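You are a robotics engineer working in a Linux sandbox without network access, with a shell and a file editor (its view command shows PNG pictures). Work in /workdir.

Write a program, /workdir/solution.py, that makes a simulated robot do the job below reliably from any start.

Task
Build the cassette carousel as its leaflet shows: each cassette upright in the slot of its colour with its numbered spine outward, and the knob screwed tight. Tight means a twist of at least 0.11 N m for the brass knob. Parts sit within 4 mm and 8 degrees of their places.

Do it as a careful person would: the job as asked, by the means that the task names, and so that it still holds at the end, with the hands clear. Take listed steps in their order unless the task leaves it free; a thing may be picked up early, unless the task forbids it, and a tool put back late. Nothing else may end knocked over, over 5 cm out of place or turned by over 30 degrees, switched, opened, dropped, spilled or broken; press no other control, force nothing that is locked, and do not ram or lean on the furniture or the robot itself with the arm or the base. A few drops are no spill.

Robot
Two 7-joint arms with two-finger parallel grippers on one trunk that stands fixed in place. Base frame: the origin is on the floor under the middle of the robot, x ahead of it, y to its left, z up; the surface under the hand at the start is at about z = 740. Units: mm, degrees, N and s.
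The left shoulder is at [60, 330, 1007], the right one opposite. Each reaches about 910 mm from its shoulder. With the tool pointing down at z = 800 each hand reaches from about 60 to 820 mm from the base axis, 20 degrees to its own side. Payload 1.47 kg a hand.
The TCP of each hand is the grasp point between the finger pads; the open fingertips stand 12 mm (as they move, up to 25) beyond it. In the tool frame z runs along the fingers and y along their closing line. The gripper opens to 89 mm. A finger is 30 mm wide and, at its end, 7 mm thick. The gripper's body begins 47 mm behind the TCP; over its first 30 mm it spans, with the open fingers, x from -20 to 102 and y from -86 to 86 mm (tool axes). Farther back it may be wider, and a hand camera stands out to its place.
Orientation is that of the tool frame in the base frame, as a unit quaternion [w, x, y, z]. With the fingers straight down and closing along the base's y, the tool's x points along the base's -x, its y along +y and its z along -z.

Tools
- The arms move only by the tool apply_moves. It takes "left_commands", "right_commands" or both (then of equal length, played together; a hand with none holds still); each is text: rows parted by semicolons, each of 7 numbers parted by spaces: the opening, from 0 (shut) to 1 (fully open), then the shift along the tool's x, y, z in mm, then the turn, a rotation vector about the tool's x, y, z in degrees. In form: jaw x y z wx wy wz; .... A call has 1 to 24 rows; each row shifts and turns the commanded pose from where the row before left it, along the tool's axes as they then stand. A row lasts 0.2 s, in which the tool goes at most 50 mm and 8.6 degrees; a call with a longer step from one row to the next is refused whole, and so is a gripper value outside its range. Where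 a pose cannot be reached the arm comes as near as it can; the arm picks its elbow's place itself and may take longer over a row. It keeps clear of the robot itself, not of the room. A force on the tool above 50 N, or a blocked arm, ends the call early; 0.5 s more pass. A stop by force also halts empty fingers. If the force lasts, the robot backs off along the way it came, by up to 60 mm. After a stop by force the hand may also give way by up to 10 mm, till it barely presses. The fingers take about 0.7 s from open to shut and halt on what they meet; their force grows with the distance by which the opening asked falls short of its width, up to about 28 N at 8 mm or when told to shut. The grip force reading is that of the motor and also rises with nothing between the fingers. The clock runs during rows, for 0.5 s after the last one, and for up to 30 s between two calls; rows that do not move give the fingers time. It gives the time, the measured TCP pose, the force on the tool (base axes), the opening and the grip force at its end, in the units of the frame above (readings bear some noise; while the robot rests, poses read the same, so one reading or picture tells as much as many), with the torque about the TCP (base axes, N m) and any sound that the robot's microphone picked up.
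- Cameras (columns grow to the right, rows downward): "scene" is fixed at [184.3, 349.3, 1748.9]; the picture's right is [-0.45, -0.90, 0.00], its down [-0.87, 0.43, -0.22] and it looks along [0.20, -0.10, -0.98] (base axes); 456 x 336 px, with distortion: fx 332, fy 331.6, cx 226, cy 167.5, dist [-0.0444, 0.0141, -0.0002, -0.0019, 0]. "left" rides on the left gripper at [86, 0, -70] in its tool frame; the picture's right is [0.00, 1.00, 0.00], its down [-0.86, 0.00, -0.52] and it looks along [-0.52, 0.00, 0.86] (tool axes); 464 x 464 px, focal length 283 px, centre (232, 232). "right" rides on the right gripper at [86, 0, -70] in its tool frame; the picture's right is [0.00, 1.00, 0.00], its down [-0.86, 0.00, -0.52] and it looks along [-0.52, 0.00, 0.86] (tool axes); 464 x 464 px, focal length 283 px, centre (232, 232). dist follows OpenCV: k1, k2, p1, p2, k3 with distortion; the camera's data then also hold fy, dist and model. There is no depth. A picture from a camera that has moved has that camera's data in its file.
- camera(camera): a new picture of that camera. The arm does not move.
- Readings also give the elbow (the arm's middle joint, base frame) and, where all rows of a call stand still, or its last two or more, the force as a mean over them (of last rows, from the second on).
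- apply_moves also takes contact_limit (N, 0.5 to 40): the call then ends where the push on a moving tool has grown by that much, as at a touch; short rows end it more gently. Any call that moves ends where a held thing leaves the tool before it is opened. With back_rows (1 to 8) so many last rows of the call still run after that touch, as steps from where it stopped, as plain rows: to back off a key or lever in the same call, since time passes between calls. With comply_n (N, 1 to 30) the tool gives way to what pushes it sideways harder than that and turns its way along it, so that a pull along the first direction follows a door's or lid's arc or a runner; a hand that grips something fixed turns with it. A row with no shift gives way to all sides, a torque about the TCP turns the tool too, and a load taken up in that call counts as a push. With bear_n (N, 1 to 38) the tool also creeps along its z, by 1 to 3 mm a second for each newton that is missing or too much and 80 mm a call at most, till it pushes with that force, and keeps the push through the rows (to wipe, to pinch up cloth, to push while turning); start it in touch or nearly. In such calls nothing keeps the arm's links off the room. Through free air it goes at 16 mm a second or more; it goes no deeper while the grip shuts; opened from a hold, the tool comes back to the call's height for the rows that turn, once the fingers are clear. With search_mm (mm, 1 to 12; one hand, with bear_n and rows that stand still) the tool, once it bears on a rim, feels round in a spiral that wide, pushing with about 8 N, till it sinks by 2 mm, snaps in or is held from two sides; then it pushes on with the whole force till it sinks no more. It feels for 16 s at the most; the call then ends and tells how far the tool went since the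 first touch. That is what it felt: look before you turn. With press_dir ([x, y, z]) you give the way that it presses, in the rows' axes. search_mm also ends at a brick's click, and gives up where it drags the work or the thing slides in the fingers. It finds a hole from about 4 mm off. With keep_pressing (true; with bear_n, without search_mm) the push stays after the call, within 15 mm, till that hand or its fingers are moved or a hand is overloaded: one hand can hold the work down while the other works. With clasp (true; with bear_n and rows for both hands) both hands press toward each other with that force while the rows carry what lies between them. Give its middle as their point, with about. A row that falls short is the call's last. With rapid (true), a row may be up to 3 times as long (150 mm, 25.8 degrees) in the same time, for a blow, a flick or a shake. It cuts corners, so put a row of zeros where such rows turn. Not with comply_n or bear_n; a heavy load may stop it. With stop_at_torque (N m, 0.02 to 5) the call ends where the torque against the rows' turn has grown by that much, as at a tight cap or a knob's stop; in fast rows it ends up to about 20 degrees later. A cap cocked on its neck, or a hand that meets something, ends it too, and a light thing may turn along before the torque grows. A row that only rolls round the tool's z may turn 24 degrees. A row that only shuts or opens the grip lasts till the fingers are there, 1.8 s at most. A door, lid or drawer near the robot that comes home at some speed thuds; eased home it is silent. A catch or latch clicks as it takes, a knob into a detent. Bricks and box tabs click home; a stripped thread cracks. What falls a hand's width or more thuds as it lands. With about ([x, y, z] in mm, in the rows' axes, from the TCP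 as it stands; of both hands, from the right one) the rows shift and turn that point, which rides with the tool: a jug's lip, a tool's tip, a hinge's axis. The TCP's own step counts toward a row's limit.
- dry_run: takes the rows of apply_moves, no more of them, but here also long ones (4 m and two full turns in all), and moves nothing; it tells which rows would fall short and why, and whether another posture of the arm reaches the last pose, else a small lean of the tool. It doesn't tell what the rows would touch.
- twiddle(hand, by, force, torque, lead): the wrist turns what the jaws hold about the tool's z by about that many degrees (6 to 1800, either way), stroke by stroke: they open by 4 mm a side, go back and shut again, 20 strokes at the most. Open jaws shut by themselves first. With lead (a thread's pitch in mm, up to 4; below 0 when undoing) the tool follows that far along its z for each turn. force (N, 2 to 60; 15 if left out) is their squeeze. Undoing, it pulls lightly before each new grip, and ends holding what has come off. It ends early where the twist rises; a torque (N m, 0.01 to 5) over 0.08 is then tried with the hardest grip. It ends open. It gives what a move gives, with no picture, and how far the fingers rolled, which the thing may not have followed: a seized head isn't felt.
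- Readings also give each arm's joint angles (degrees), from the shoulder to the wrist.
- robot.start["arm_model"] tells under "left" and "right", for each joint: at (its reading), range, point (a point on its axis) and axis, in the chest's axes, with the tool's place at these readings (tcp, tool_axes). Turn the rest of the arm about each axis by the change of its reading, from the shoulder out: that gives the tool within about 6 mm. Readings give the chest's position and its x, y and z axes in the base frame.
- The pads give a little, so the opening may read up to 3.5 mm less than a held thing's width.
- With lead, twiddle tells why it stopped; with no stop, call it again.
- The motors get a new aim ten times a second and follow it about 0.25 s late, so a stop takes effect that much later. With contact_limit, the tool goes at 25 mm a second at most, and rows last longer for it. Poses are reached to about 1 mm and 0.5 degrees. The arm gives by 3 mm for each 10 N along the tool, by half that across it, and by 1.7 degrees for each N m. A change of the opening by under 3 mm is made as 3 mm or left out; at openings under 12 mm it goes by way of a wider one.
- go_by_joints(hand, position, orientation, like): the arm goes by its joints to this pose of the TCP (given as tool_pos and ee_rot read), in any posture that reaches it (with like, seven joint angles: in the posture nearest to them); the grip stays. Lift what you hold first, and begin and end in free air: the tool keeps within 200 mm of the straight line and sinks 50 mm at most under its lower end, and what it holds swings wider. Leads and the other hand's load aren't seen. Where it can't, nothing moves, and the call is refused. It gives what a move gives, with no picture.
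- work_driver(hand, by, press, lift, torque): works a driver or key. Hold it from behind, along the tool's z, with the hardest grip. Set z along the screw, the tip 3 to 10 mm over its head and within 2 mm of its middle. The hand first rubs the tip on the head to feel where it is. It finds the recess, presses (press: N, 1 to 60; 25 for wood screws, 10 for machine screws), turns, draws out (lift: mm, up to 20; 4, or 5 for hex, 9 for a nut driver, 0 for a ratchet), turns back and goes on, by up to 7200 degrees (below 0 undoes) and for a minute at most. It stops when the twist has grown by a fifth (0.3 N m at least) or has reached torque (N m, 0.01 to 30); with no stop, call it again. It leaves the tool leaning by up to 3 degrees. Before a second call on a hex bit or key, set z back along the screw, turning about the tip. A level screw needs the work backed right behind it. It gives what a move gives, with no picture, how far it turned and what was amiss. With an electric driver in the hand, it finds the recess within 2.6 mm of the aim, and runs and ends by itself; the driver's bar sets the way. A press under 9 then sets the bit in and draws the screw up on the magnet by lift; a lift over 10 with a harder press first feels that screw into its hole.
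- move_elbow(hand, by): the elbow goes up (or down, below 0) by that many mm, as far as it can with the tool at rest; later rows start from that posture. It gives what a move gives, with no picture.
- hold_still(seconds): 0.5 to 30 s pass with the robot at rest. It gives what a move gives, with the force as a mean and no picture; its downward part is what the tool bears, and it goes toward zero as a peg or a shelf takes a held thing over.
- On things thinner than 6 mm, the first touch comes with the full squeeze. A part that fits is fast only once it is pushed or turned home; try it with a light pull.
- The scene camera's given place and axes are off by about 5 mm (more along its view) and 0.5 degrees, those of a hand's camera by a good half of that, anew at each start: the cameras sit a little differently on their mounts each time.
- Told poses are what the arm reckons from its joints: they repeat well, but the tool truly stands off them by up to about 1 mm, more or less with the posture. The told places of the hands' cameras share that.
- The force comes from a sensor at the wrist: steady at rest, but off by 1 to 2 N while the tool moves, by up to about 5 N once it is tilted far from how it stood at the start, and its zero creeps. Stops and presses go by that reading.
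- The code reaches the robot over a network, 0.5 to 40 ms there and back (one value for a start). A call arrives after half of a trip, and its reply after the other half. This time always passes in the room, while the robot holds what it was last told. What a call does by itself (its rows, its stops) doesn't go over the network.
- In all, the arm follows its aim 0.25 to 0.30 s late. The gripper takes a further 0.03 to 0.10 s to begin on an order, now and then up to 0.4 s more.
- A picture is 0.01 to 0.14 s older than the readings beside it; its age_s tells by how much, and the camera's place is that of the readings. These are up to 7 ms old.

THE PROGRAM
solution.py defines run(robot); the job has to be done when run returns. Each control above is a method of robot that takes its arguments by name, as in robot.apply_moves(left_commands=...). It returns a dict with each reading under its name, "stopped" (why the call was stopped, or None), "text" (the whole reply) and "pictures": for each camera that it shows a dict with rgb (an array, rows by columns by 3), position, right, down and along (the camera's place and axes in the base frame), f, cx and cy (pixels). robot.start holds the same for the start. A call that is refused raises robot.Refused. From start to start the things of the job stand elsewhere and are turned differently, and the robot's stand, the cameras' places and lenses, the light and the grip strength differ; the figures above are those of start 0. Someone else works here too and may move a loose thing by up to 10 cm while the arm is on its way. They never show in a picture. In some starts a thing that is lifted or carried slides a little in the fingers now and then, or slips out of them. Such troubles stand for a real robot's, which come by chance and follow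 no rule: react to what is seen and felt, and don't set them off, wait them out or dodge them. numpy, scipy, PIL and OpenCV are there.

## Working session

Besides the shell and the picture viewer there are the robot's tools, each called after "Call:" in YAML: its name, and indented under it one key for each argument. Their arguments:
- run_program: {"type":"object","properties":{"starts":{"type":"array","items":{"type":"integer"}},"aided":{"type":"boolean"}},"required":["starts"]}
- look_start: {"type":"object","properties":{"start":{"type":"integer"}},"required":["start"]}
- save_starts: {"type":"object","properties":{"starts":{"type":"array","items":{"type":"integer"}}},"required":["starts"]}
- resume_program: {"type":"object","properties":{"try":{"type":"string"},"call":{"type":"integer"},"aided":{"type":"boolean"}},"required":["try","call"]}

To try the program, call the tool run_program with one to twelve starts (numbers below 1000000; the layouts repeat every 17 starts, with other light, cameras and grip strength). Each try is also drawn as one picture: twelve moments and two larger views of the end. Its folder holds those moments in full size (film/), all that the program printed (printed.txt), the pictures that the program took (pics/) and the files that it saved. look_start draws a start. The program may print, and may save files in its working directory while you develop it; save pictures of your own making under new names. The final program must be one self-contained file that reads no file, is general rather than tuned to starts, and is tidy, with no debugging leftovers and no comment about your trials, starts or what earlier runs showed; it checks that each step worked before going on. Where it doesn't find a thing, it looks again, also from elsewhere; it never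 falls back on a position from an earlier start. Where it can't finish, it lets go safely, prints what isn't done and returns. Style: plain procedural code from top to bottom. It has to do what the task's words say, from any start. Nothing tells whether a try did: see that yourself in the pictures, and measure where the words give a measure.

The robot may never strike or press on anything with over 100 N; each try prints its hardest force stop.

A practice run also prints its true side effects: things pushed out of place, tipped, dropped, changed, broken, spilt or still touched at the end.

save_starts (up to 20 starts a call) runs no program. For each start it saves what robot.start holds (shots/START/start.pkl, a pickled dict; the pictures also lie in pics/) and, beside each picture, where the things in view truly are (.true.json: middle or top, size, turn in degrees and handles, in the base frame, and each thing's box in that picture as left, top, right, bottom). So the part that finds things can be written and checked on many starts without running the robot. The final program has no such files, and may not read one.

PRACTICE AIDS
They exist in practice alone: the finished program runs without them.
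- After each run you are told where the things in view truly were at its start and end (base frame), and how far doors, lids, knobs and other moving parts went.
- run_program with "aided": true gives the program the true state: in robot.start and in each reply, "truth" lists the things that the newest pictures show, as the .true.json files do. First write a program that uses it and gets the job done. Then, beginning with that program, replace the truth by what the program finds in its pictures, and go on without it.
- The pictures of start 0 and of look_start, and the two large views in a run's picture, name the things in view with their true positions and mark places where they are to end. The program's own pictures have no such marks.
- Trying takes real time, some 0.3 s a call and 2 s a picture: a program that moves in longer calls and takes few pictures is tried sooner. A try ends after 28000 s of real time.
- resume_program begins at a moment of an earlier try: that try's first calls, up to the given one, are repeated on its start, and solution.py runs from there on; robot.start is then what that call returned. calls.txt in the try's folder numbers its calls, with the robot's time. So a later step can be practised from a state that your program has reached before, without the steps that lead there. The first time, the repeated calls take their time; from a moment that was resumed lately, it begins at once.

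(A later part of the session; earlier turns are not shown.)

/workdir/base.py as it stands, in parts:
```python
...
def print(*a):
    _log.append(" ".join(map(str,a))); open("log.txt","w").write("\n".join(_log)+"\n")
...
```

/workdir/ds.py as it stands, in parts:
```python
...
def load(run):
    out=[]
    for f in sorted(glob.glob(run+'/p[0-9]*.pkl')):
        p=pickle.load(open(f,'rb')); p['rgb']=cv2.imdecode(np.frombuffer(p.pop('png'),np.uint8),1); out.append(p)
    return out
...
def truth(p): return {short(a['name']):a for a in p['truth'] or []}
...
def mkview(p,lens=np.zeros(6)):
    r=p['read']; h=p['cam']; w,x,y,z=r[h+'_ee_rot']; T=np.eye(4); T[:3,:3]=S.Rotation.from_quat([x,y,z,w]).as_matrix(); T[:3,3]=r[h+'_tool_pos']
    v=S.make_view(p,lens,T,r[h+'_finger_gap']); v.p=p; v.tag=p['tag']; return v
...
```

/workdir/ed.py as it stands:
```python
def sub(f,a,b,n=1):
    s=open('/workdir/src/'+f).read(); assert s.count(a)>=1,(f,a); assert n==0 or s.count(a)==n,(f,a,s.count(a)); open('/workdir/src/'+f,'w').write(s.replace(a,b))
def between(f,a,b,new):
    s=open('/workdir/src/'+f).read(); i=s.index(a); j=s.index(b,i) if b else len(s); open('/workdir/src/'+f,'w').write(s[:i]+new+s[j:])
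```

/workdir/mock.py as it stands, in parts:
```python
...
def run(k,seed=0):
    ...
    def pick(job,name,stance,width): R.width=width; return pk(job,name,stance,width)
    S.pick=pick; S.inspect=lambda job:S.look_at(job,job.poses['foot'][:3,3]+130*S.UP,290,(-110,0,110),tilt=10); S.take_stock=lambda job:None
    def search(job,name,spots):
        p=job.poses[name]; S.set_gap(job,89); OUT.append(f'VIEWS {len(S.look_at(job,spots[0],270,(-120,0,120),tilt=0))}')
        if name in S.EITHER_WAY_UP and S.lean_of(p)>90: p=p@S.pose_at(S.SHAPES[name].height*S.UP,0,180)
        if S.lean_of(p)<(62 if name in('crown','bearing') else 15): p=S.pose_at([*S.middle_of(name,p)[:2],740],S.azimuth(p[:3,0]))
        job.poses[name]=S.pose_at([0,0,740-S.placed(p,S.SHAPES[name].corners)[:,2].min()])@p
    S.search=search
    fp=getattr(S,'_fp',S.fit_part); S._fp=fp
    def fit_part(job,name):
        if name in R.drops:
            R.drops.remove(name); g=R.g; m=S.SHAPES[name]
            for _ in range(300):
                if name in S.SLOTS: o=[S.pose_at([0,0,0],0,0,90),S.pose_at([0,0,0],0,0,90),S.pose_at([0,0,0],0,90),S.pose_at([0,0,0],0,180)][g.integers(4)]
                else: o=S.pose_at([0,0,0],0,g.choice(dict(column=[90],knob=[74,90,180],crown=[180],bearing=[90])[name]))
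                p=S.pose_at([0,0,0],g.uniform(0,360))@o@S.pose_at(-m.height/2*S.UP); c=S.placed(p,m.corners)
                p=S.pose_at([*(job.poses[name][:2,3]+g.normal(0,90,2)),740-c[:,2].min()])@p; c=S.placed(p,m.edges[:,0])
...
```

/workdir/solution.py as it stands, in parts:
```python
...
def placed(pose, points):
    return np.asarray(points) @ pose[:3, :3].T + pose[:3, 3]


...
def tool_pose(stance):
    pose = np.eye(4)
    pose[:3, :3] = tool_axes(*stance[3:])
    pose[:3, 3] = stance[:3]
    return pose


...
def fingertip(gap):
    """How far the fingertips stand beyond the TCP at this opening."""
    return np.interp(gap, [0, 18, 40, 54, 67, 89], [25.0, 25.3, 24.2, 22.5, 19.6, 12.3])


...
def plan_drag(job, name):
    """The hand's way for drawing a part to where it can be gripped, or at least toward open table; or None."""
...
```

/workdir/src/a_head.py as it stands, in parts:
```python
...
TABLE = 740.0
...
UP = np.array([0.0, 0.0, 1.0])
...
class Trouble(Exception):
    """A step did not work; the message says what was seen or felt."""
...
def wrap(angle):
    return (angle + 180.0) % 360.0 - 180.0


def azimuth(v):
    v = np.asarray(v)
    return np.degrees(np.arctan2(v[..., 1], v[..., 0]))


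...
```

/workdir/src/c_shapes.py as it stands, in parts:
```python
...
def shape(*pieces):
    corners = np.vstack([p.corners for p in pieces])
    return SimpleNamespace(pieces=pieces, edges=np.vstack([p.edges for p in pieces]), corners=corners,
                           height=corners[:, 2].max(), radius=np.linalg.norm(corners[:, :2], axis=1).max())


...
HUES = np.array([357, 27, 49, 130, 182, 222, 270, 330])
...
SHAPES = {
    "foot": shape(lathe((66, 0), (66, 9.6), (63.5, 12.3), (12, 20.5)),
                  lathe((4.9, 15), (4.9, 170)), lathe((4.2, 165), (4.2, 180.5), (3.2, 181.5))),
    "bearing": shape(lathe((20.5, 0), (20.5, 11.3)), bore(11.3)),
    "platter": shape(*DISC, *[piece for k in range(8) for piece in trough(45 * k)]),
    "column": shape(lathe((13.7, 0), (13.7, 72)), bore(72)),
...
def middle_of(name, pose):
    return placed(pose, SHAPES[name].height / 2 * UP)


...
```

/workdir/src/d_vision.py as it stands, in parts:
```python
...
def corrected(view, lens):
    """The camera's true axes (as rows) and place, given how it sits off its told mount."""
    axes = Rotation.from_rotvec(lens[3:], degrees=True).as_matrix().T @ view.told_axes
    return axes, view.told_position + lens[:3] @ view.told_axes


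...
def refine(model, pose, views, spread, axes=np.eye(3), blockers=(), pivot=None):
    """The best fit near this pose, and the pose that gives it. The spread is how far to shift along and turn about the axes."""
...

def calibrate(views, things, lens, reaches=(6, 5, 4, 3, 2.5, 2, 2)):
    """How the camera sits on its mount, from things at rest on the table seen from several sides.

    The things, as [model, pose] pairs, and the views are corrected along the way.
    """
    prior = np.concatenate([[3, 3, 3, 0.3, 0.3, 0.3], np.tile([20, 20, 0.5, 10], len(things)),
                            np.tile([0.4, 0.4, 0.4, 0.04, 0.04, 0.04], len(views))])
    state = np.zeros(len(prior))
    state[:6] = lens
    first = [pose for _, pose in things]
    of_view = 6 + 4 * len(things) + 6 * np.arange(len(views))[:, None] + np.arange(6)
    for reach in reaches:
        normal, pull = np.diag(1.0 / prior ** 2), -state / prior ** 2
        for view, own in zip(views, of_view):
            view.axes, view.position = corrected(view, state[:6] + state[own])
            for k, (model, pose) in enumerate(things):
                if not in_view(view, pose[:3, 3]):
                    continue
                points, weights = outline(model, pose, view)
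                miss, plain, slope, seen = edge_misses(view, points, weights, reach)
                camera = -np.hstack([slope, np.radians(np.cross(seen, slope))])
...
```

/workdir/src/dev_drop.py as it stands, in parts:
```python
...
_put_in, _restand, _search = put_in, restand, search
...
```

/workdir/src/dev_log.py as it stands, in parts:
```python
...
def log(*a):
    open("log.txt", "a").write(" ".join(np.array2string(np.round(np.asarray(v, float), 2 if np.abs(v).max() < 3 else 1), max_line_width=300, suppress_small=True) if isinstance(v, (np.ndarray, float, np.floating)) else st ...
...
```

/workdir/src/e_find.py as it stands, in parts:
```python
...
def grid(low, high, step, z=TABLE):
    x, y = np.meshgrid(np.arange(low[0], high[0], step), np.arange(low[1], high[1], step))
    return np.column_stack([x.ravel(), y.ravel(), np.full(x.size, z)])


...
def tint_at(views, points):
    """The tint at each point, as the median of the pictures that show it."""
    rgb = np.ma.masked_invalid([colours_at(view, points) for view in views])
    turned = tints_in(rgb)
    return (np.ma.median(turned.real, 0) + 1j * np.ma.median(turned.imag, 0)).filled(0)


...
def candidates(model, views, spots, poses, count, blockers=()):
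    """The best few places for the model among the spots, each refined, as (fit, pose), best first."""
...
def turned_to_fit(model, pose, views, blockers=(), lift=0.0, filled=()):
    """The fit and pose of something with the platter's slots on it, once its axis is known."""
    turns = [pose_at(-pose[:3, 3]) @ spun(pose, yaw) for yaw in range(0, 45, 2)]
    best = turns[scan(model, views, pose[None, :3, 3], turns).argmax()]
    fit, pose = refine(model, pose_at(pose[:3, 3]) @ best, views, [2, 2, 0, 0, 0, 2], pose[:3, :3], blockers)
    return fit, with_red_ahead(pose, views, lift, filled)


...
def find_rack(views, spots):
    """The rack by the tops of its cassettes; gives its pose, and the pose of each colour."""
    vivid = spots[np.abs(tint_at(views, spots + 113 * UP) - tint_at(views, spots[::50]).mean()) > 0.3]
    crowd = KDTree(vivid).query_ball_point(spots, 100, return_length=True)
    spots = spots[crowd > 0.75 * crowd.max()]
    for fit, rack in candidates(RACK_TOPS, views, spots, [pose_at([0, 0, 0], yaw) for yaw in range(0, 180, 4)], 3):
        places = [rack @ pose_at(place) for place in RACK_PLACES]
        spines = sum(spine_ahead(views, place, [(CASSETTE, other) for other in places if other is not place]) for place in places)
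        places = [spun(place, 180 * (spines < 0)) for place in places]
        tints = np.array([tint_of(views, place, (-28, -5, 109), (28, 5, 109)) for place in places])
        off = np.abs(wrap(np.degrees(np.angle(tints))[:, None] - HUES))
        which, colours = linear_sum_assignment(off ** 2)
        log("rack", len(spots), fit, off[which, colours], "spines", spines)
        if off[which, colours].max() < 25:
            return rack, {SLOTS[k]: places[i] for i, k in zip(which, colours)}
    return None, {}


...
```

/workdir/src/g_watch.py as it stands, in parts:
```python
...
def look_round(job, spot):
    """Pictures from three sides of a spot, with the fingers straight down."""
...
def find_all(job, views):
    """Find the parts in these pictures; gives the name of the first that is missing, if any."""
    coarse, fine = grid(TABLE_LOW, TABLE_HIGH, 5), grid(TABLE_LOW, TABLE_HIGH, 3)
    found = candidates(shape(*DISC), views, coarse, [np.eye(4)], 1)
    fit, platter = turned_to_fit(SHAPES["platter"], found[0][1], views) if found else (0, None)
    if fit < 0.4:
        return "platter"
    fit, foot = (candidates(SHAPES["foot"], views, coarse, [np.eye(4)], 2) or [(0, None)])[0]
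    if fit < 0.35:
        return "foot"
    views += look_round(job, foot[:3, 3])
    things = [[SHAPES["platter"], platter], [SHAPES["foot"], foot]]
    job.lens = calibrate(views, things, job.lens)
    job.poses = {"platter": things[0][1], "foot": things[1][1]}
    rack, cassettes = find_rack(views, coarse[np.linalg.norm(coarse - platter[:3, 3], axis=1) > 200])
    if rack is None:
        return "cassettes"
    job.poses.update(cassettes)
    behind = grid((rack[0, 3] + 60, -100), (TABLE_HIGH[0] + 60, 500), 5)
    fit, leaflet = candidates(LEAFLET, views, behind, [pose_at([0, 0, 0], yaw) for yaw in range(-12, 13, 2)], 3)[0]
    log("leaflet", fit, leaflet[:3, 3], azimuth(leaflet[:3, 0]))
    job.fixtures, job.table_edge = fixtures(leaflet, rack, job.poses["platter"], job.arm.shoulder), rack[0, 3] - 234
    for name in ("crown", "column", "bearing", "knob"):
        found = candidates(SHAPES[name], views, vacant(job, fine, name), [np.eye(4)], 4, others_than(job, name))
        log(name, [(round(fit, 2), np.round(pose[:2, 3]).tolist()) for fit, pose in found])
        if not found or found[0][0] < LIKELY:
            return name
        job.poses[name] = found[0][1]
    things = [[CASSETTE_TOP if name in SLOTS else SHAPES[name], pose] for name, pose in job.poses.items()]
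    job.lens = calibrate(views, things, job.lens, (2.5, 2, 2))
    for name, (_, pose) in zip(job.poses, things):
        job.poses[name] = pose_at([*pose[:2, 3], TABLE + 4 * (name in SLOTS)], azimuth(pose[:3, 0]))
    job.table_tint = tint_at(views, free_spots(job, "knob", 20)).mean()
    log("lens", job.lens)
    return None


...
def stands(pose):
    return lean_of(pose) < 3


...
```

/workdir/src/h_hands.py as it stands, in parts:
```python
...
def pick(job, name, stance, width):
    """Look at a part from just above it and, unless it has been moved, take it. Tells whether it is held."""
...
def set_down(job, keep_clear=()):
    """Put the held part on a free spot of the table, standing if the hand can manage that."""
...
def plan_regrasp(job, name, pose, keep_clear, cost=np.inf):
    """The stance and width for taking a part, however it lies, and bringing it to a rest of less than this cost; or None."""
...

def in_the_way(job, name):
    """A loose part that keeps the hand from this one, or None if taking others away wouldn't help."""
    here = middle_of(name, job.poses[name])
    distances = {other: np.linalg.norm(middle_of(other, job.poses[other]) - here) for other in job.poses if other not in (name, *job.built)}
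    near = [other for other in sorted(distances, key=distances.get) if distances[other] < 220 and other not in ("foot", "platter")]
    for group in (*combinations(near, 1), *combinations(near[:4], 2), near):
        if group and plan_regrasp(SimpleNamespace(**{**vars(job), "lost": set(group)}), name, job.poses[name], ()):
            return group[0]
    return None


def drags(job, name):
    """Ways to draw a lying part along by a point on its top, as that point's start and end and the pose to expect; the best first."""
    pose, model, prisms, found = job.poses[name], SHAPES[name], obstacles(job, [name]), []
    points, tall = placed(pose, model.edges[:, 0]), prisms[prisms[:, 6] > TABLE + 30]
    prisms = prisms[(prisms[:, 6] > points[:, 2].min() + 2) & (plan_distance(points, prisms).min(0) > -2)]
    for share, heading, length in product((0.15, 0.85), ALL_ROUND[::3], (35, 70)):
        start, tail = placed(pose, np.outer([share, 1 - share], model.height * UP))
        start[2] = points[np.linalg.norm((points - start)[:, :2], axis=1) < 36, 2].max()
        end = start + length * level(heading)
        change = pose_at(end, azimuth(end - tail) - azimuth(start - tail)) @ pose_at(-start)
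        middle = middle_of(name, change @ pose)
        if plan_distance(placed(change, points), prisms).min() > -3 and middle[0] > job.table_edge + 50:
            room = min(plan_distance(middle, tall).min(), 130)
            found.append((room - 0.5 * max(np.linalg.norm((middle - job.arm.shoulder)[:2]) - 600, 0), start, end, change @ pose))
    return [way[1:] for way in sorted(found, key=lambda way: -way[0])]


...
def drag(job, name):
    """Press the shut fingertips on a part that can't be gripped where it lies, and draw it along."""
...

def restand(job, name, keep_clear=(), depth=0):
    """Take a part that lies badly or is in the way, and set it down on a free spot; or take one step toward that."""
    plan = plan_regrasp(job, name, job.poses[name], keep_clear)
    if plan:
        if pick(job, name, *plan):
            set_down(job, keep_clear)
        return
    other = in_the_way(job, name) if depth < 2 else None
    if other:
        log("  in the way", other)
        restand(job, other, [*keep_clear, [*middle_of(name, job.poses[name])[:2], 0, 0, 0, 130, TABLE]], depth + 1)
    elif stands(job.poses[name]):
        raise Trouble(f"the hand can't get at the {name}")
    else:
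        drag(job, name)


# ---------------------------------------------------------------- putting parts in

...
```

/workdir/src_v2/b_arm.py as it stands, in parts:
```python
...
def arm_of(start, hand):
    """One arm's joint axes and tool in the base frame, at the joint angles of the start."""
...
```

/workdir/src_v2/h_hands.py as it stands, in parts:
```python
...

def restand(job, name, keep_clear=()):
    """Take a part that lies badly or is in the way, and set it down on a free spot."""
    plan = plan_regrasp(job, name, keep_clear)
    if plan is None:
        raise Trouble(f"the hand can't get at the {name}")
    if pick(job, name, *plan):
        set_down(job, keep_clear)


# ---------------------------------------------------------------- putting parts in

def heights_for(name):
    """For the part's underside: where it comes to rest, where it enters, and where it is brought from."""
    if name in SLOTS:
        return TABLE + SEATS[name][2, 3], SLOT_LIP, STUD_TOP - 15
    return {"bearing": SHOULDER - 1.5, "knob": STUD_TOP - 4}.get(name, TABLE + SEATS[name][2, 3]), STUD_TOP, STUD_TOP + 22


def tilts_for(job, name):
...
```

```bash
cd /workdir && python3 - <<'EOF'
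from ed import *
sub('e_find.py','''    vivid = spots[np.abs(tint_at(views, spots + 113 * UP) - tint_at(views, spots[::50]).mean()) > 0.3]
    crowd = KDTree(vivid).query_ball_point(spots, 100, return_length=True)
    spots = spots[crowd > 0.75 * crowd.max()]
''','''    tints = tint_at(views, spots + 113 * UP)
    vivid = np.abs(tints - np.median(tints.real) - 1j * np.median(tints.imag)) > 0.25
    nearest = np.abs(wrap(np.angle(tints, deg=True)[:, None] - HUES)).argmin(1)
    variety = sum(np.minimum(KDTree(spots[vivid & (nearest == k)]).query_ball_point(spots, 100, return_length=True), 25) for k in range(8))
    spots = spots[variety >= 0.8 * variety.max()]
''',1)
EOF
./mk.sh dev_log.py; export OMP_NUM_THREADS=1; (python3 t16.py runs/026_start* runs/027_start1? > v/o1.txt 2>&1 &) ; python3 t16.py runs/027_start[4-9] runs/028_start* runs/025* > v/o2.txt 2>&1; sleep 15; cat v/o1.txt v/o2.txt | cut -c1-130; python3 - <<'EOF'
from ds import *
import glob
for f in sorted(glob.glob('runs/027_start14/p0[01]*.pkl'))[:19]:
    p=pickle.load(open(f,'rb')); T=truth(p); print(f[-8:],{n:(T[n]['centre'][:2],T[n]['yaw']) for n in('platter','foot') if n in T},np.round(p['job']['lens'],2))
EOF
```

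```text
026_start1 None 21s ['rack 475 1.31 [ 2.49  5.72  0.31  1.12  3.35  0.75  5.33 14.26] spines -2.0'] foo:0.7 bea:0.8 pla:0.9/-0 col
026_start2 None 21s ['rack 434 1.23 [ 0.16  5.59  7.09  1.92  1.17  1.1   5.51 12.6 ] spines -3.95'] foo:0.4 bea:1.0 pla:1.0/0 col
026_start3 None 20s ['rack 390 1.29 [0.44 5.07 0.58 1.62 5.52 0.86 3.46 5.85] spines -3.78'] foo:2.4 bea:2.7 pla:1.1/-1 col:1.6 gr
027_start10 None 23s ['rack 470 1.22 [ 3.57  0.76  2.89  4.57  2.49  3.02  4.97 13.83] spines -1.54'] foo:1.0 bea:0.9 pla:1.0/-0 c
027_start11 None 20s ['rack 402 1.43 [0.13 5.47 0.64 0.03 3.89 1.38 2.9  9.62] spines -3.15'] foo:1.0 bea:1.5 pla:1.0/-0 col:1.0 g
027_start12 None 19s ['rack 418 1.3 [ 1.84  1.94  8.05  1.6   2.96  0.85  5.74 10.95] spines -3.17'] foo:0.8 bea:0.9 pla:1.0/0 col
027_start13 None 20s ['rack 658 1.2 [0.57 9.09 8.44 1.71 7.06 0.86 5.29 5.69] spines -3.15'] foo:1.0 bea:0.9 pla:1.5/-0 col:0.4 gr
027_start14 knob 20s ['rack 441 0.62 [0.1  3.23 4.3  3.27 3.69 0.22 3.8  6.05] spines -2.27'] 
027_start4 None 21s ['rack 497 1.2 [1.21 5.48 2.83 0.09 4.23 1.4  5.92 9.58] spines -2.84'] foo:0.7 bea:1.8 pla:1.1/0 col:1.7 gre:
027_start5 None 21s ['rack 505 1.2 [ 2.41  3.82  0.08  3.08  0.09  0.45  5.69 14.02] spines -1.96'] foo:0.7 bea:1.8 pla:1.8/0 col:
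027_start6 None 20s ['rack 403 1.36 [ 1.46  3.61 11.51  2.59  4.26  0.84  5.04  9.74] spines -3.15'] foo:0.5 bea:0.5 pla:0.6/-0 co
027_start8 None 20s ['rack 403 1.36 [ 0.68 12.23  1.01  0.71  3.75  0.84  5.1   7.09] spines -2.37'] foo:1.3 bea:0.7 pla:1.0/0 col
027_start9 None 20s ['rack 415 1.18 [ 0.62  1.37  4.31  1.76  2.57  0.26  4.18 12.74] spines -1.83'] foo:1.5 bea:1.2 pla:1.2/0 col
028_start3 None 20s ['rack 403 1.29 [0.39 5.12 0.14 1.53 5.97 0.77 3.38 5.86] spines -3.75'] foo:2.3 bea:2.8 pla:1.1/-1 col:1.6 gr
028_start9 None 19s ['rack 400 1.17 [ 0.53  1.38  4.36  1.8   2.63  0.1   4.37 12.66] spines -1.52'] foo:1.4 bea:1.1 pla:1.1/0 col
025_start7 None 22s ['rack 546 1.2 [0.12 4.08 3.12 0.33 2.88 1.03 4.02 8.5 ] spines -3.0'] foo:0.7 bea:0.7 pla:0.6/0 col:1.2 gre:0
p000.pkl {'platter': ([595.0, -130.0], 93.0), 'foot': ([567.0, 87.0], -10.0)} [0. 0. 0. 0. 0. 0.]
p001.pkl {'platter': ([595.0, -130.0], 93.0), 'foot': ([567.0, 87.0], -10.0)} [0. 0. 0. 0. 0. 0.]
p002.pkl {'platter': ([595.0, -130.0], 93.0), 'foot': ([567.0, 87.0], -10.0)} [0. 0. 0. 0. 0. 0.]
p003.pkl {'platter': ([595.0, -130.0], 93.0), 'foot': ([567.0, 87.0], -10.0)} [0. 0. 0. 0. 0. 0.]
p004.pkl {'platter': ([595.0, -130.0], 93.0), 'foot': ([567.0, 87.0], -10.0)} [0. 0. 0. 0. 0. 0.]
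p005.pkl {'platter': ([595.0, -130.0], 93.0), 'foot': ([567.0, 87.0], -10.0)} [0. 0. 0. 0. 0. 0.]
p006.pkl {'platter': ([595.0, -130.0], 93.0), 'foot': ([567.0, 87.0], -10.0)} [0. 0. 0. 0. 0. 0.]
p007.pkl {'platter': ([595.0, -130.0], 93.0), 'foot': ([567.0, 87.0], -10.0)} [0. 0. 0. 0. 0. 0.]
p008.pkl {'platter': ([595.0, -130.0], 93.0), 'foot': ([567.0, 87.0], -10.0)} [0. 0. 0. 0. 0. 0.]
p009.pkl {'platter': ([595.0, -130.0], 93.0), 'foot': ([567.0, 87.0], -10.0)} [ 1.51  0.01  4.07  0.2  -0.28  0.03]
p010.pkl {'platter': ([595.0, -130.0], 93.0), 'foot': ([567.0, 87.0], -10.0)} [ 1.51  0.01  4.07  0.2  -0.28  0.03]
p011.pkl {'platter': ([595.0, -130.0], 93.0), 'foot': ([567.0, 87.0], -10.0)} [ 1.51  0.01  4.07  0.2  -0.28  0.03]
p012.pkl {'platter': ([595.0, -130.0], 93.0), 'foot': ([567.0, 87.0], -10.0)} [ 1.51  0.01  4.07  0.2  -0.28  0.03]
p013.pkl {'platter': ([595.0, -130.0], 93.0), 'foot': ([567.0, 87.0], -10.0)} [ 1.51  0.01  4.07  0.2  -0.28  0.03]
p014.pkl {'platter': ([595.0, -130.0], 93.0), 'foot': ([567.0, 87.0], -10.0)} [ 1.51  0.01  4.07  0.2  -0.28  0.03]
p015.pkl {'platter': ([595.0, -130.0], 93.0), 'foot': ([567.0, 87.0], -10.0)} [ 1.51  0.01  4.07  0.2  -0.28  0.03]
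p016.pkl {'platter': ([595.0, -130.0], 93.0), 'foot': ([567.0, 87.0], -10.0)} [ 1.51  0.01  4.07  0.2  -0.28  0.03]
p017.pkl {'platter': ([595.0, -130.0], 93.0), 'foot': ([567.0, 87.0], -10.0)} [ 1.51  0.01  4.07  0.2  -0.28  0.03]
p018.pkl {'platter': ([595.0, -130.0], 93.0), 'foot': ([567.0, 87.0], -10.0)} [ 0.68 -2.24  7.23  0.13 -0.    0.26]
```

```bash
cd /workdir && cat > t17.py <<'EOF'
from ds import *
import sys,time,glob
S.log=lambda *a:None
def loadn(run,n):
    out=[]
    for f in sorted(glob.glob(run+'/p[0-9]*.pkl'))[:n]:
        p=pickle.load(open(f,'rb')); p['rgb']=cv2.imdecode(np.frombuffer(p.pop('png'),np.uint8),1); out.append(p)
    return out
run=sys.argv[1]; P=loadn(run,9)
V=[mkview(p) for p in P]; coarse=S.grid(S.TABLE_LOW,S.TABLE_HIGH,5)
found=S.candidates(S.shape(*S.DISC),V[:6],coarse,[np.eye(4)],1); fit,platter=S.turned_to_fit(S.SHAPES['platter'],found[0][1],V[:6]); print(fit,platter[:3,3],S.azimuth(platter[:3,0]))
fit,foot=S.candidates(S.SHAPES['foot'],V[:6],coarse,[np.eye(4)],2)[0]; print(fit,foot[:3,3])
for reaches in [(6,5,4,3,2.5,2,2),(6,6,6,5,5,5,4,4,3,2.5,2,2),(10,10,8,8,6,6,5,4,3,2.5,2,2),(14,12,10,10,8,8,6,6,5,4,3,2.5,2,2)]:
    th=[[S.SHAPES['platter'],platter],[S.SHAPES['foot'],foot]]; t=time.time()
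    l=S.calibrate(V,th,np.zeros(6),reaches)
    print(reaches,l.round(2),[np.round(S.refine(m,p,V,[.01]*6)[0],2) for m,p in th],[p[:3,3].round(1) for m,p in th],'%.1f'%(time.time()-t))
EOF
OMP_NUM_THREADS=1 python3 t17.py runs/027_start14; OMP_NUM_THREADS=1 python3 t17.py runs/026_start3;  for d in runs/02[678]_*; do python3 - $d <<'EOF'
import pickle,glob,sys,numpy as np
f=sorted(glob.glob(sys.argv[1]+'/p[0-9]*.pkl'))[-1]; print(sys.argv[1],np.round(pickle.load(open(f,'rb'))['job']['lens'],2))
EOF
done
```

```text
0.576304361520574 [ 592.76502949 -129.72125378  740.        ] 2.7886610605971835
0.5705023299421412 [572.41549011  90.77308019 740.        ]
(6, 5, 4, 3, 2.5, 2, 2) [ 1.5   0.05  4.25  0.22 -0.26  0.04] [np.float64(0.74), np.float64(0.57)] [array([ 593.7, -129.7,  740.5]), array([571.4,  89.5, 739.9])] 2.2
(6, 6, 6, 5, 5, 5, 4, 4, 3, 2.5, 2, 2) [ 0.69 -2.21  7.41  0.16  0.01  0.3 ] [np.float64(0.96), np.float64(1.16)] [array([ 594.5, -129.9,  740.2]), array([567.7,  87.5, 739.9])] 2.6
(10, 10, 8, 8, 6, 6, 5, 4, 3, 2.5, 2, 2) [ 0.71 -2.28  7.42  0.15  0.01  0.3 ] [np.float64(0.96), np.float64(1.16)] [array([ 594.5, -129.9,  740.3]), array([567.7,  87.5, 739.9])] 2.7
(14, 12, 10, 10, 8, 8, 6, 6, 5, 4, 3, 2.5, 2, 2) [ 0.73 -2.3   7.43  0.15  0.01  0.3 ] [np.float64(0.96), np.float64(1.16)] [array([ 594.5, -129.9,  740.3]), array([567.7,  87.5, 739.9])] 2.9
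0.8026082179324618 [ 510.6803142  -147.89774027  740.        ] 7.178073959951619
0.6775892679833491 [648.80097213  87.49245403 740.        ]
(6, 5, 4, 3, 2.5, 2, 2) [-2.96  0.39  2.8   0.17  0.34  0.2 ] [np.float64(1.0), np.float64(1.15)] [array([ 510.9, -147.6,  739.7]), array([650. ,  88.4, 740.4])] 2.2
(6, 6, 6, 5, 5, 5, 4, 4, 3, 2.5, 2, 2) [-3.13  0.69  2.86  0.21  0.36  0.21] [np.float64(1.0), np.float64(1.14)] [array([ 510.9, -147.6,  739.7]), array([650. ,  88.4, 740.4])] 2.6
(10, 10, 8, 8, 6, 6, 5, 4, 3, 2.5, 2, 2) [-3.12  0.68  2.86  0.21  0.36  0.21] [np.float64(1.0), np.float64(1.14)] [array([ 510.9, -147.6,  739.7]), array([650. ,  88.4, 740.4])] 2.7
(14, 12, 10, 10, 8, 8, 6, 6, 5, 4, 3, 2.5, 2, 2) [-3.12  0.68  2.86  0.21  0.36  0.21] [np.float64(1.0), np.float64(1.14)] [array([ 510.9, -147.6,  739.7]), array([650. ,  88.4, 740.4])] 2.8
runs/026_start1 [-0.51  1.    0.72 -0.2   0.09  0.11]
runs/026_start2 [-1.44  0.38 -3.61  0.16  0.05  0.09]
runs/026_start3 [-2.84  0.07  2.67  0.1   0.31  0.19]
runs/027_start10 [-2.78  0.1   1.87  0.09 -0.05  0.  ]
runs/027_start11 [-0.79  0.79  2.83 -0.36 -0.08  0.  ]
runs/027_start12 [-1.22 -1.13 -3.25  0.05 -0.09  0.06]
runs/027_start13 [-2.22 -3.   -0.31  0.03  0.11  0.07]
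runs/027_start14 [ 0.68 -2.24  7.23  0.13 -0.    0.26]
runs/027_start4 [ 3.03 -2.36 -1.41 -0.11 -0.31  0.04]
runs/027_start5 [-0.66 -0.08  2.76  0.1   0.08  0.15]
runs/027_start6 [ 0.56  0.55 -1.21  0.03 -0.11  0.09]
runs/027_start8 [ 0.13 -0.32  4.27 -0.    0.07  0.21]
runs/027_start9 [-0.87  0.59  1.41 -0.31 -0.19 -0.01]
runs/028_start3 [-2.99  0.15  2.79  0.11  0.33  0.18]
runs/028_start9 [-1.    1.48  1.   -0.19 -0.22 -0.05]
```

```bash
cd /workdir && python3 - <<'EOF'
from ed import *
sub('d_vision.py','def calibrate(views, things, lens, reaches=(6, 5, 4, 3, 2.5, 2, 2)):','def calibrate(views, things, lens, reach):',1)
sub('d_vision.py','''    The things, as [model, pose] pairs, and the views are corrected along the way.
''','''    The things, as [model, pose] pairs, and the views are corrected along the way. At first
    an outline may lie this many pixels off its edge.
''',1)
sub('d_vision.py','    for reach in reaches:\n','    for reach in np.geomspace(reach, 2, 4 + reach):\n',1)
sub('g_watch.py','''    if fit < 0.4:
        return "platter"''','''    if fit < 0.25:
        return "platter"''',1)
sub('g_watch.py','''    if fit < 0.35:
        return "foot"
    views += look_round(job, foot[:3, 3])
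    things = [[SHAPES["platter"], platter], [SHAPES["foot"], foot]]
    job.lens = calibrate(views, things, job.lens)
    job.poses = {"platter": things[0][1], "foot": things[1][1]}
''','''    if fit < 0.25:
        return "foot"
    views += look_round(job, foot[:3, 3])
    things = [[SHAPES["platter"], platter], [SHAPES["foot"], foot]]
    job.lens = calibrate(views, things, job.lens, 12)
    job.poses = {"platter": things[0][1], "foot": things[1][1]}
    for name, pose in job.poses.items():
        fit, _ = refine(SHAPES[name], pose, views, [0.1] * 6)
        log("calibrated", name, fit)
        if fit < 0.65:
            return name
''',1)
sub('g_watch.py','calibrate(views, things, job.lens, (2.5, 2, 2))','calibrate(views, things, job.lens, 3)',1)
EOF
./mk.sh dev_log.py
cat > t18.py <<'EOF'
from ds import *
import sys,time,glob
OUT=[]
S.log=lambda *a: OUT.append(' '.join(str(np.round(v,2)) if isinstance(v,(np.ndarray,float,np.floating)) else str(v) for v in a))
def loadn(run,n):
    out=[]
    for f in sorted(glob.glob(run+'/p[0-9]*.pkl'))[:n]:
        p=pickle.load(open(f,'rb')); p['rgb']=cv2.imdecode(np.frombuffer(p.pop('png'),np.uint8),1); out.append(p)
    return out
g=np.random.default_rng(int(sys.argv[1]))
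for run in sys.argv[2:]:
    P=loadn(run,9); OUT.clear()
    true=pickle.load(open(sorted(glob.glob(run+'/p[0-9]*.pkl'))[-1],'rb'))['job']['lens']
    want=g.normal(0,1,6)*[3.5,3.5,7,.4,.4,.4]; d=true-want
    for p in P:
        v=S.SimpleNamespace(told_axes=np.array([p['right'],p['down'],p['along']]),told_position=np.array(p['position']))
        (p['right'],p['down'],p['along']),p['position']=S.corrected(v,d)
    k=int(run.split('start')[1])%17
    st=pickle.load(open(f'shots/{k}/start.pkl','rb'))
    job=S.SimpleNamespace(arm=S.arm_of(st,'left'),lens=np.zeros(6),poses={},built=[],lost=set(),fixtures=[],table_edge=0.,table_tint=0j,held=None)
    V=[mkview(p) for p in P]
    S.look_round=lambda job,spot:V[6:9]
    t=time.time(); r=S.find_all(job,V[:6])
    T={}
    for p in P: T.update(truth(p))
    e=[np.linalg.norm(job.poses[n][:2,3]-T[n]['centre'][:2]) for n in S.ORDER if n in T and n in job.poses]
    print(run[5:],r,f'{time.time()-t:.0f}s',want.round(1),(job.lens-want).round(1),[l[11:] for l in OUT if l.startswith('calib')],[l[:14] for l in OUT if l.startswith('rack')],'%.1f'%max(e,default=0),flush=True)
EOF
export OMP_NUM_THREADS=1; (python3 t18.py 1 runs/026_start* runs/027_start1? > v/o1.txt 2>&1 &) ; python3 t18.py 2 runs/027_start[4-9] runs/028_start* runs/025* > v/o2.txt 2>&1; sleep 20; cat v/o1.txt v/o2.txt | cut -c1-200
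```

```text
026_start1 None 23s [ 1.2  2.9  2.3 -0.5  0.4  0.2] [ 0.1  0.2 -0.   0.  -0.  -0. ] ['platter 0.99', 'foot 1.28'] ['rack 423 1.4 ['] 1.1
026_start2 None 25s [-1.9  2.   2.6  0.1  0.   0.2] [-0.1 -0.1 -0.1 -0.   0.  -0. ] ['platter 0.97', 'foot 1.15'] ['rack 439 1.25 '] 1.4
026_start3 None 24s [-2.6 -0.6 -3.4  0.2  0.  -0.1] [0.  0.2 0.  0.  0.  0. ] ['platter 0.99', 'foot 1.14'] ['rack 377 1.25 '] 3.6
027_start10 None 28s [-2.7 -0.9  0.1 -0.1  0.5  0.4] [ 0.1  0.1  0.1  0.  -0.  -0. ] ['platter 1.01', 'foot 1.2'] ['rack 493 1.25 '] 1.3
027_start11 None 25s [-9.5 -6.6 -1.2 -0.2  0.1  0.1] [ 3.   1.   0.6 -0.  -0.1  0.3] ['platter 0.78', 'foot 0.78'] ['rack 387 0.96 '] 3.8
027_start12 bearing 21s [ 7.4 -3.9 -2.6  0.8  0.3  0.3] [-4.5  0.5  0.5 -0.4 -0.  -0.6] ['platter 0.74', 'foot 0.71'] ['rack 482 0.67 '] 481.1
027_start13 None 24s [-1.8 -5.8  1.2  0.  -0.5 -0.3] [ 0.2  0.4  0.5 -0.   0.   0. ] ['platter 0.68', 'foot 0.84'] ['rack 636 0.79 '] 2.4
027_start14 None 25s [-0.3 -3.3 -0.7  0.   0.  -0.2] [ 0.1 -0.2  0.1 -0.   0.   0. ] ['platter 0.96', 'foot 1.18'] ['rack 448 1.17 '] 1.1
027_start4 None 24s [ 0.7 -1.8 -2.9 -1.   0.7  0.5] [ 0.1  0.   0.   0.  -0.  -0. ] ['platter 0.98', 'foot 1.14'] ['rack 483 1.21 '] 1.6
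027_start5 None 24s [-1.1  2.7  2.  -0.2  0.4 -0.1] [-0.   0.2 -0.   0.   0.   0. ] ['platter 0.93', 'foot 1.11'] ['rack 500 1.18 '] 1.9
027_start6 None 25s [-1.2 -2.8  3.2 -0.   0.2 -0.2] [0.2 0.2 0.  0.  0.  0. ] ['platter 0.94', 'foot 0.94'] ['rack 415 1.37 '] 0.9
027_start8 None 23s [ 0.4 -3.1  5.9  0.1  0.1  0.2] [ 0.1  0.  -0.   0.  -0.  -0. ] ['platter 0.96', 'foot 1.27'] ['rack 402 1.34 '] 2.0
027_start9 None 25s [-3.5  2.7 14.4 -0.7 -0.7 -0.6] [ 1.6 -1.1 -0.8 -0.1 -0.1  0.2] ['platter 0.73', 'foot 0.78'] ['rack 395 0.74 '] 2.9
028_start3 None 24s [2.9 0.5 7.5 0.3 0.1 0.1] [-0.1  0.1 -0.   0.   0.  -0. ] ['platter 1.01', 'foot 1.15'] ['rack 373 1.24 '] 3.5
028_start9 None 23s [-0.6  3.  -7.9 -0.2  0.1  0.7] [-0.3 -0.5  0.4 -0.1  0.  -0. ] ['platter 0.97', 'foot 1.05'] ['rack 351 1.2 ['] 1.6
025_start7 None 26s [-2.7 -3.8 -3.9  0.4 -0.1  0.5] [ 0.  -0.1  0.2 -0.  -0.  -0. ] ['platter 0.98', 'foot 1.2'] ['rack 443 1.2 ['] 1.0
```

```bash
cd /workdir && python3 - <<'EOF'
from ed import *
sub('g_watch.py','''    job.lens = calibrate(views, things, job.lens, 12)
''','''    for reach in (14, 10, 6):
        job.lens = calibrate(views, things, job.lens, reach)
''',1)
EOF
./mk.sh dev_log.py; export OMP_NUM_THREADS=1; (python3 t18.py 1 runs/026_start* runs/027_start1? > v/o1.txt 2>&1 &) ; python3 t18.py 2 runs/027_start[4-9] runs/028_start* runs/025* > v/o2.txt 2>&1; sleep 25; cat v/o1.txt v/o2.txt | cut -c1-200
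```

```text
026_start1 None 25s [ 1.2  2.9  2.3 -0.5  0.4  0.2] [ 0.1  0.3 -0.1  0.  -0.  -0. ] ['platter 0.99', 'foot 1.28'] ['rack 421 1.42 '] 1.1
026_start2 None 26s [-1.9  2.   2.6  0.1  0.   0.2] [-0.1 -0.1 -0.1 -0.   0.  -0. ] ['platter 0.97', 'foot 1.15'] ['rack 444 1.25 '] 1.2
026_start3 None 27s [-2.6 -0.6 -3.4  0.2  0.  -0.1] [0.  0.2 0.  0.  0.  0. ] ['platter 0.99', 'foot 1.14'] ['rack 368 1.25 '] 3.6
027_start10 None 30s [-2.7 -0.9  0.1 -0.1  0.5  0.4] [ 0.1  0.1  0.1  0.  -0.  -0. ] ['platter 1.01', 'foot 1.2'] ['rack 493 1.25 '] 1.3
027_start11 None 25s [-9.5 -6.6 -1.2 -0.2  0.1  0.1] [ 0.1  0.1  0.   0.  -0.   0. ] ['platter 0.98', 'foot 1.16'] ['rack 404 1.48 '] 1.5
027_start12 None 25s [ 7.4 -3.9 -2.6  0.8  0.3  0.3] [ 0.   0.1 -0.2  0.  -0.   0. ] ['platter 1.0', 'foot 1.18'] ['rack 450 1.24 '] 1.0
027_start13 None 27s [-1.8 -5.8  1.2  0.  -0.5 -0.3] [-0.1 -0.4 -1.   0.  -0.  -0. ] ['platter 0.96', 'foot 1.14'] ['rack 627 1.28 '] 1.7
027_start14 None 27s [-0.3 -3.3 -0.7  0.   0.  -0.2] [ 0.  -0.2  0.2 -0.   0.   0. ] ['platter 0.96', 'foot 1.18'] ['rack 453 1.17 '] 1.1
027_start4 None 26s [ 0.7 -1.8 -2.9 -1.   0.7  0.5] [ 0.1  0.   0.1  0.  -0.  -0. ] ['platter 0.98', 'foot 1.14'] ['rack 488 1.21 '] 1.6
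027_start5 None 25s [-1.1  2.7  2.  -0.2  0.4 -0.1] [-0.   0.2 -0.   0.   0.   0. ] ['platter 0.93', 'foot 1.11'] ['rack 510 1.18 '] 1.9
027_start6 None 27s [-1.2 -2.8  3.2 -0.   0.2 -0.2] [ 0.2  0.2 -0.   0.   0.   0. ] ['platter 0.94', 'foot 0.94'] ['rack 417 1.37 '] 0.9
027_start8 None 24s [ 0.4 -3.1  5.9  0.1  0.1  0.2] [ 0.1  0.  -0.1  0.  -0.  -0. ] ['platter 0.96', 'foot 1.27'] ['rack 393 1.35 '] 2.0
027_start9 None 25s [-3.5  2.7 14.4 -0.7 -0.7 -0.6] [-0.5  1.2 -0.6  0.1  0.  -0. ] ['platter 0.96', 'foot 1.1'] ['rack 401 1.23 '] 1.6
028_start3 None 25s [2.9 0.5 7.5 0.3 0.1 0.1] [-0.1  0.1 -0.1  0.   0.  -0. ] ['platter 1.01', 'foot 1.15'] ['rack 377 1.24 '] 3.5
028_start9 None 25s [-0.6  3.  -7.9 -0.2  0.1  0.7] [-0.3 -0.6  0.5 -0.1  0.  -0. ] ['platter 0.97', 'foot 1.04'] ['rack 353 1.2 ['] 1.6
025_start7 None 29s [-2.7 -3.8 -3.9  0.4 -0.1  0.5] [ 0.1 -0.2  0.3 -0.  -0.  -0. ] ['platter 0.98', 'foot 1.2'] ['rack 435 1.2 ['] 1.0
```

```bash
cd /workdir && python3 - <<'EOF'
from ed import *
between('h_hands.py','def in_the_way(job, name):','def drags(job, name):','''def in_the_way(job, name):
    """The loose parts that keep the hand from this one, those first whose going would be enough."""
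    here = middle_of(name, job.poses[name])
    distances = {other: np.linalg.norm(middle_of(other, job.poses[other]) - here) for other in job.poses if other not in (name, *job.built)}
    near = [other for other in sorted(distances, key=distances.get) if distances[other] < 220 and other not in ("foot", "platter")]
    for group in (*combinations(near, 1), *combinations(near[:4], 2), near):
        if group and plan_regrasp(SimpleNamespace(**{**vars(job), "lost": set(group)}), name, job.poses[name], ()):
            yield from group


''')
between('h_hands.py','def restand(job, name, keep_clear=(), depth=0):','# ---------------------------------------------------------------- putting parts in','''def restand(job, name, keep_clear=()):
    """Take a part that lies badly and set it on a free spot. Failing that, do so with a part that is in its way, or drag one of them."""
    tried = []
    for part in chain([name], in_the_way(job, name)):
        plan = part not in tried and plan_regrasp(job, part, job.poses[part], keep_clear)
        if plan:
            if pick(job, part, *plan):
                set_down(job, keep_clear)
            return
        keep_clear = [*keep_clear, [*middle_of(name, job.poses[name])[:2], 0, 0, 0, 130, TABLE]]
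        tried.append(part)
    fallen = [part for part in tried if not stands(job.poses[part])]
    if not fallen:
        raise Trouble(f"the hand can't get at the {name}")
    drag(job, fallen[0])


''')
sub('dev_drop.py','def restand(job, name, keep_clear=(), depth=0):\n    try: _restand(job, name, keep_clear, depth)','def restand(job, name, keep_clear=()):\n    try: _restand(job, name, keep_clear)',1)
EOF
cat ed.py; grep -n "chain" src/*.py | head -30; sed -n '/^def in_the_way/,/^def plan_drag/p' src/h_hands.py | head -20
```

```text
def sub(f,a,b,n=1):
    s=open('/workdir/src/'+f).read(); assert s.count(a)>=1,(f,a); assert n==0 or s.count(a)==n,(f,a,s.count(a)); open('/workdir/src/'+f,'w').write(s.replace(a,b))
def between(f,a,b,new):
    s=open('/workdir/src/'+f).read(); i=s.index(a); j=s.index(b,i) if b else len(s); open('/workdir/src/'+f,'w').write(s[:i]+new+s[j:])
src/b_arm.py:148:    chain = links(job.arm, joints[None])
src/b_arm.py:149:    x, y, z, w = Rotation.from_matrix(chain.tool[0]).as_quat().tolist()
src/b_arm.py:150:    stopped = call(job, "go_by_joints", hand=job.arm.hand, position=chain.tcp[0].tolist(),
src/f_room.py:63:def on_tool(chain, balls):
src/f_room.py:64:    centres = chain.tcp[:, None] + balls[:, :3] @ chain.tool.transpose(0, 2, 1)
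src/f_room.py:68:def arm_balls(chain, gap):
src/f_room.py:70:    elbow, wrist = chain.points[:, 3:4], chain.points[:, 5:6]
src/f_room.py:71:    centres = np.hstack([elbow + (wrist - elbow) * np.linspace(0, 1, 6)[:, None], elbow + 70 * chain.axes[:, 3:4]])
src/f_room.py:72:    return np.hstack([on_tool(chain, body_balls(gap)), np.dstack([centres, np.full(centres.shape[:2], 55)])])
src/f_room.py:97:        chain, around = links(job.arm, joints), np.vstack([prisms, TABLE_TOP, *(beside if k == 0 else ())])
src/f_room.py:98:        fingers = clearance(on_tool(chain, finger_balls(gap)), around)
src/f_room.py:99:        body = clearance(arm_balls(chain, gap), around)
src/f_room.py:158:                chain = links(arm, np.vstack([first, along_joints([first, *via, last], 2.0)]))
src/f_room.py:159:                balls = np.hstack([on_tool(chain, load), arm_balls(chain, arm.gap)])
src/f_room.py:160:                near = prisms[plan_distance(chain.tcp, prisms).min(0) < 350]
src/h_hands.py:312:    for part in chain([name], in_the_way(job, name)):
def in_the_way(job, name):
    """The loose parts that keep the hand from this one, those first whose going would be enough."""
    here = middle_of(name, job.poses[name])
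    distances = {other: np.linalg.norm(middle_of(other, job.poses[other]) - here) for other in job.poses if other not in (name, *job.built)}
    near = [other for other in sorted(distances, key=distances.get) if distances[other] < 220 and other not in ("foot", "platter")]
    for group in (*combinations(near, 1), *combinations(near[:4], 2), near):
        if group and plan_regrasp(SimpleNamespace(**{**vars(job), "lost": set(group)}), name, job.poses[name], ()):
            yield from group


def drags(job, name):
    """Ways to draw a lying part along by a point on its top, as that point's start and end and the pose to expect; the best first."""
    pose, model, prisms, found = job.poses[name], SHAPES[name], obstacles(job, [name]), []
    points, tall = placed(pose, model.edges[:, 0]), prisms[prisms[:, 6] > TABLE + 30]
    prisms = prisms[(prisms[:, 6] > points[:, 2].min() + 2) & (plan_distance(points, prisms).min(0) > -2)]
    for share, heading, length in product((0.15, 0.85), ALL_ROUND[::3], (35, 70)):
        start, tail = placed(pose, np.outer([share, 1 - share], model.height * UP))
        start[2] = points[np.linalg.norm((points - start)[:, :2], axis=1) < 36, 2].max()
        end = start + length * level(heading)
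        change = pose_at(end, azimuth(end - tail) - azimuth(start - tail)) @ pose_at(-start)
```

```bash
cd /workdir && python3 - <<'EOF'
from ed import *
sub('h_hands.py','''def in_the_way(job, name):
    """The loose parts that keep the hand from this one, those first whose going would be enough."""
''','''def parts_to_move(job, name):
    """This part, and then the loose ones that keep the hand from it; the fewer that have to go, the sooner they come."""
    yield name
''',1)
sub('h_hands.py','chain([name], in_the_way(job, name))','parts_to_move(job, name)',1)
EOF
sed -i 's/p=job.poses\[name\]; S.set_gap/job.lost.discard(name); p=job.poses[name]; S.set_gap/' mock.py
./mk.sh dev_log.py; export OMP_NUM_THREADS=1; (python3 mock.py 0 15 16 0 1 2 3 > v/o1.txt 2>&1 &) ; python3 mock.py 11 4 5 6 > v/o2.txt 2>&1; sleep 5; cat v/o1.txt v/o2.txt | cut -c1-200
```

```text
15 0 calls 602 13s least 19.0 via 0 [] DONE [] turns ['-60', '-60', '60', '60', '60'] re 
16 0 calls 638 17s least 19.8 via 0 [] DONE [] turns ['-60', '-60', '-60', '-60'] re col:40>40.0/0
0 0 calls 574 17s least 18.9 via 0 [] DONE [] turns ['-60'] re kno:-20>-20.0/0
1 0 calls 681 24s least 18.5 via 0 [] DONE [] turns ['-60', '-60', '60', '60', '60'] re col:30>30.0/0 cro:0>0.0/0
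2 0 calls 586 16s least 16.5 via 2 [] DONE [] turns ['-60'] re kno:-20>-20.0/0
3 0 calls 559 11s least 19.9 via 0 [] DONE [] turns ['60', '60', '60', '60'] re 
4 11 calls 3178 223s least 13.6 via 116 ["TROUBLE the red can't be brought to its place"] DONE ['red', 'pink', ' turns [] re cro:0>0.0/0 col:-20>-20.0/-90 gre:0>0.0/0 col:-20>-20.0/-90 col:50>-40.0/-1
5 11 calls 863 33s least 7.6 via 3 [] DONE [] turns ['-60', '-60'] re pur:0>90.0/0 kno:-20>-20.0/0 pur:0>90.0/0 blu:50>-40.0/90 blu:-30>60.0/0 kno:-30>60.0/-90 kno:-10>68.0/-12
6 11 calls 3297 188s least 8.9 via 117 ["TROUBLE the purple can't be brought to its place"] DONE ['purple', 'blue' turns ['-60', '-60', '60'] re bea:-10>50.0/-30 yel:-30>60.0/-90 blu:0>0.0/0 yel:-30>6
```

```bash
cd /workdir && python3 - <<'EOF'
s=open('mock.py').read()
s=s.replace("    fp=getattr(S,'_fp'","""    dg=getattr(S,'_dg',S.drag); S._dg=dg
    def drag(job,name):
        way=S.plan_drag(job,name); W=S.drags(job,name); dg(job,name)
        st=S.placed(S.tool_pose(way[0]),[-12,0,S.fingertip(0)]); en=S.placed(S.tool_pose(way[1]),[-12,0,S.fingertip(0)])
        job.poses[name]=min(W,key=lambda w:np.linalg.norm(w[0]-st)+np.linalg.norm(w[1]-en))[2]; OUT.append(f'WARN dragged {name}')
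    S.drag=drag
    fp=getattr(S,'_fp'""",1)
open('mock.py','w').write(s)
EOF
mkdir -p mk1 && cp solution.py mock.py ds.py lay.pkl mk1/ && cd mk1 && ln -sfn ../shots shots && mkdir -p v && (OMP_NUM_THREADS=1 nohup python3 mock.py 11 > v/o11.txt 2>&1 &)
```

```text
(no output)
```

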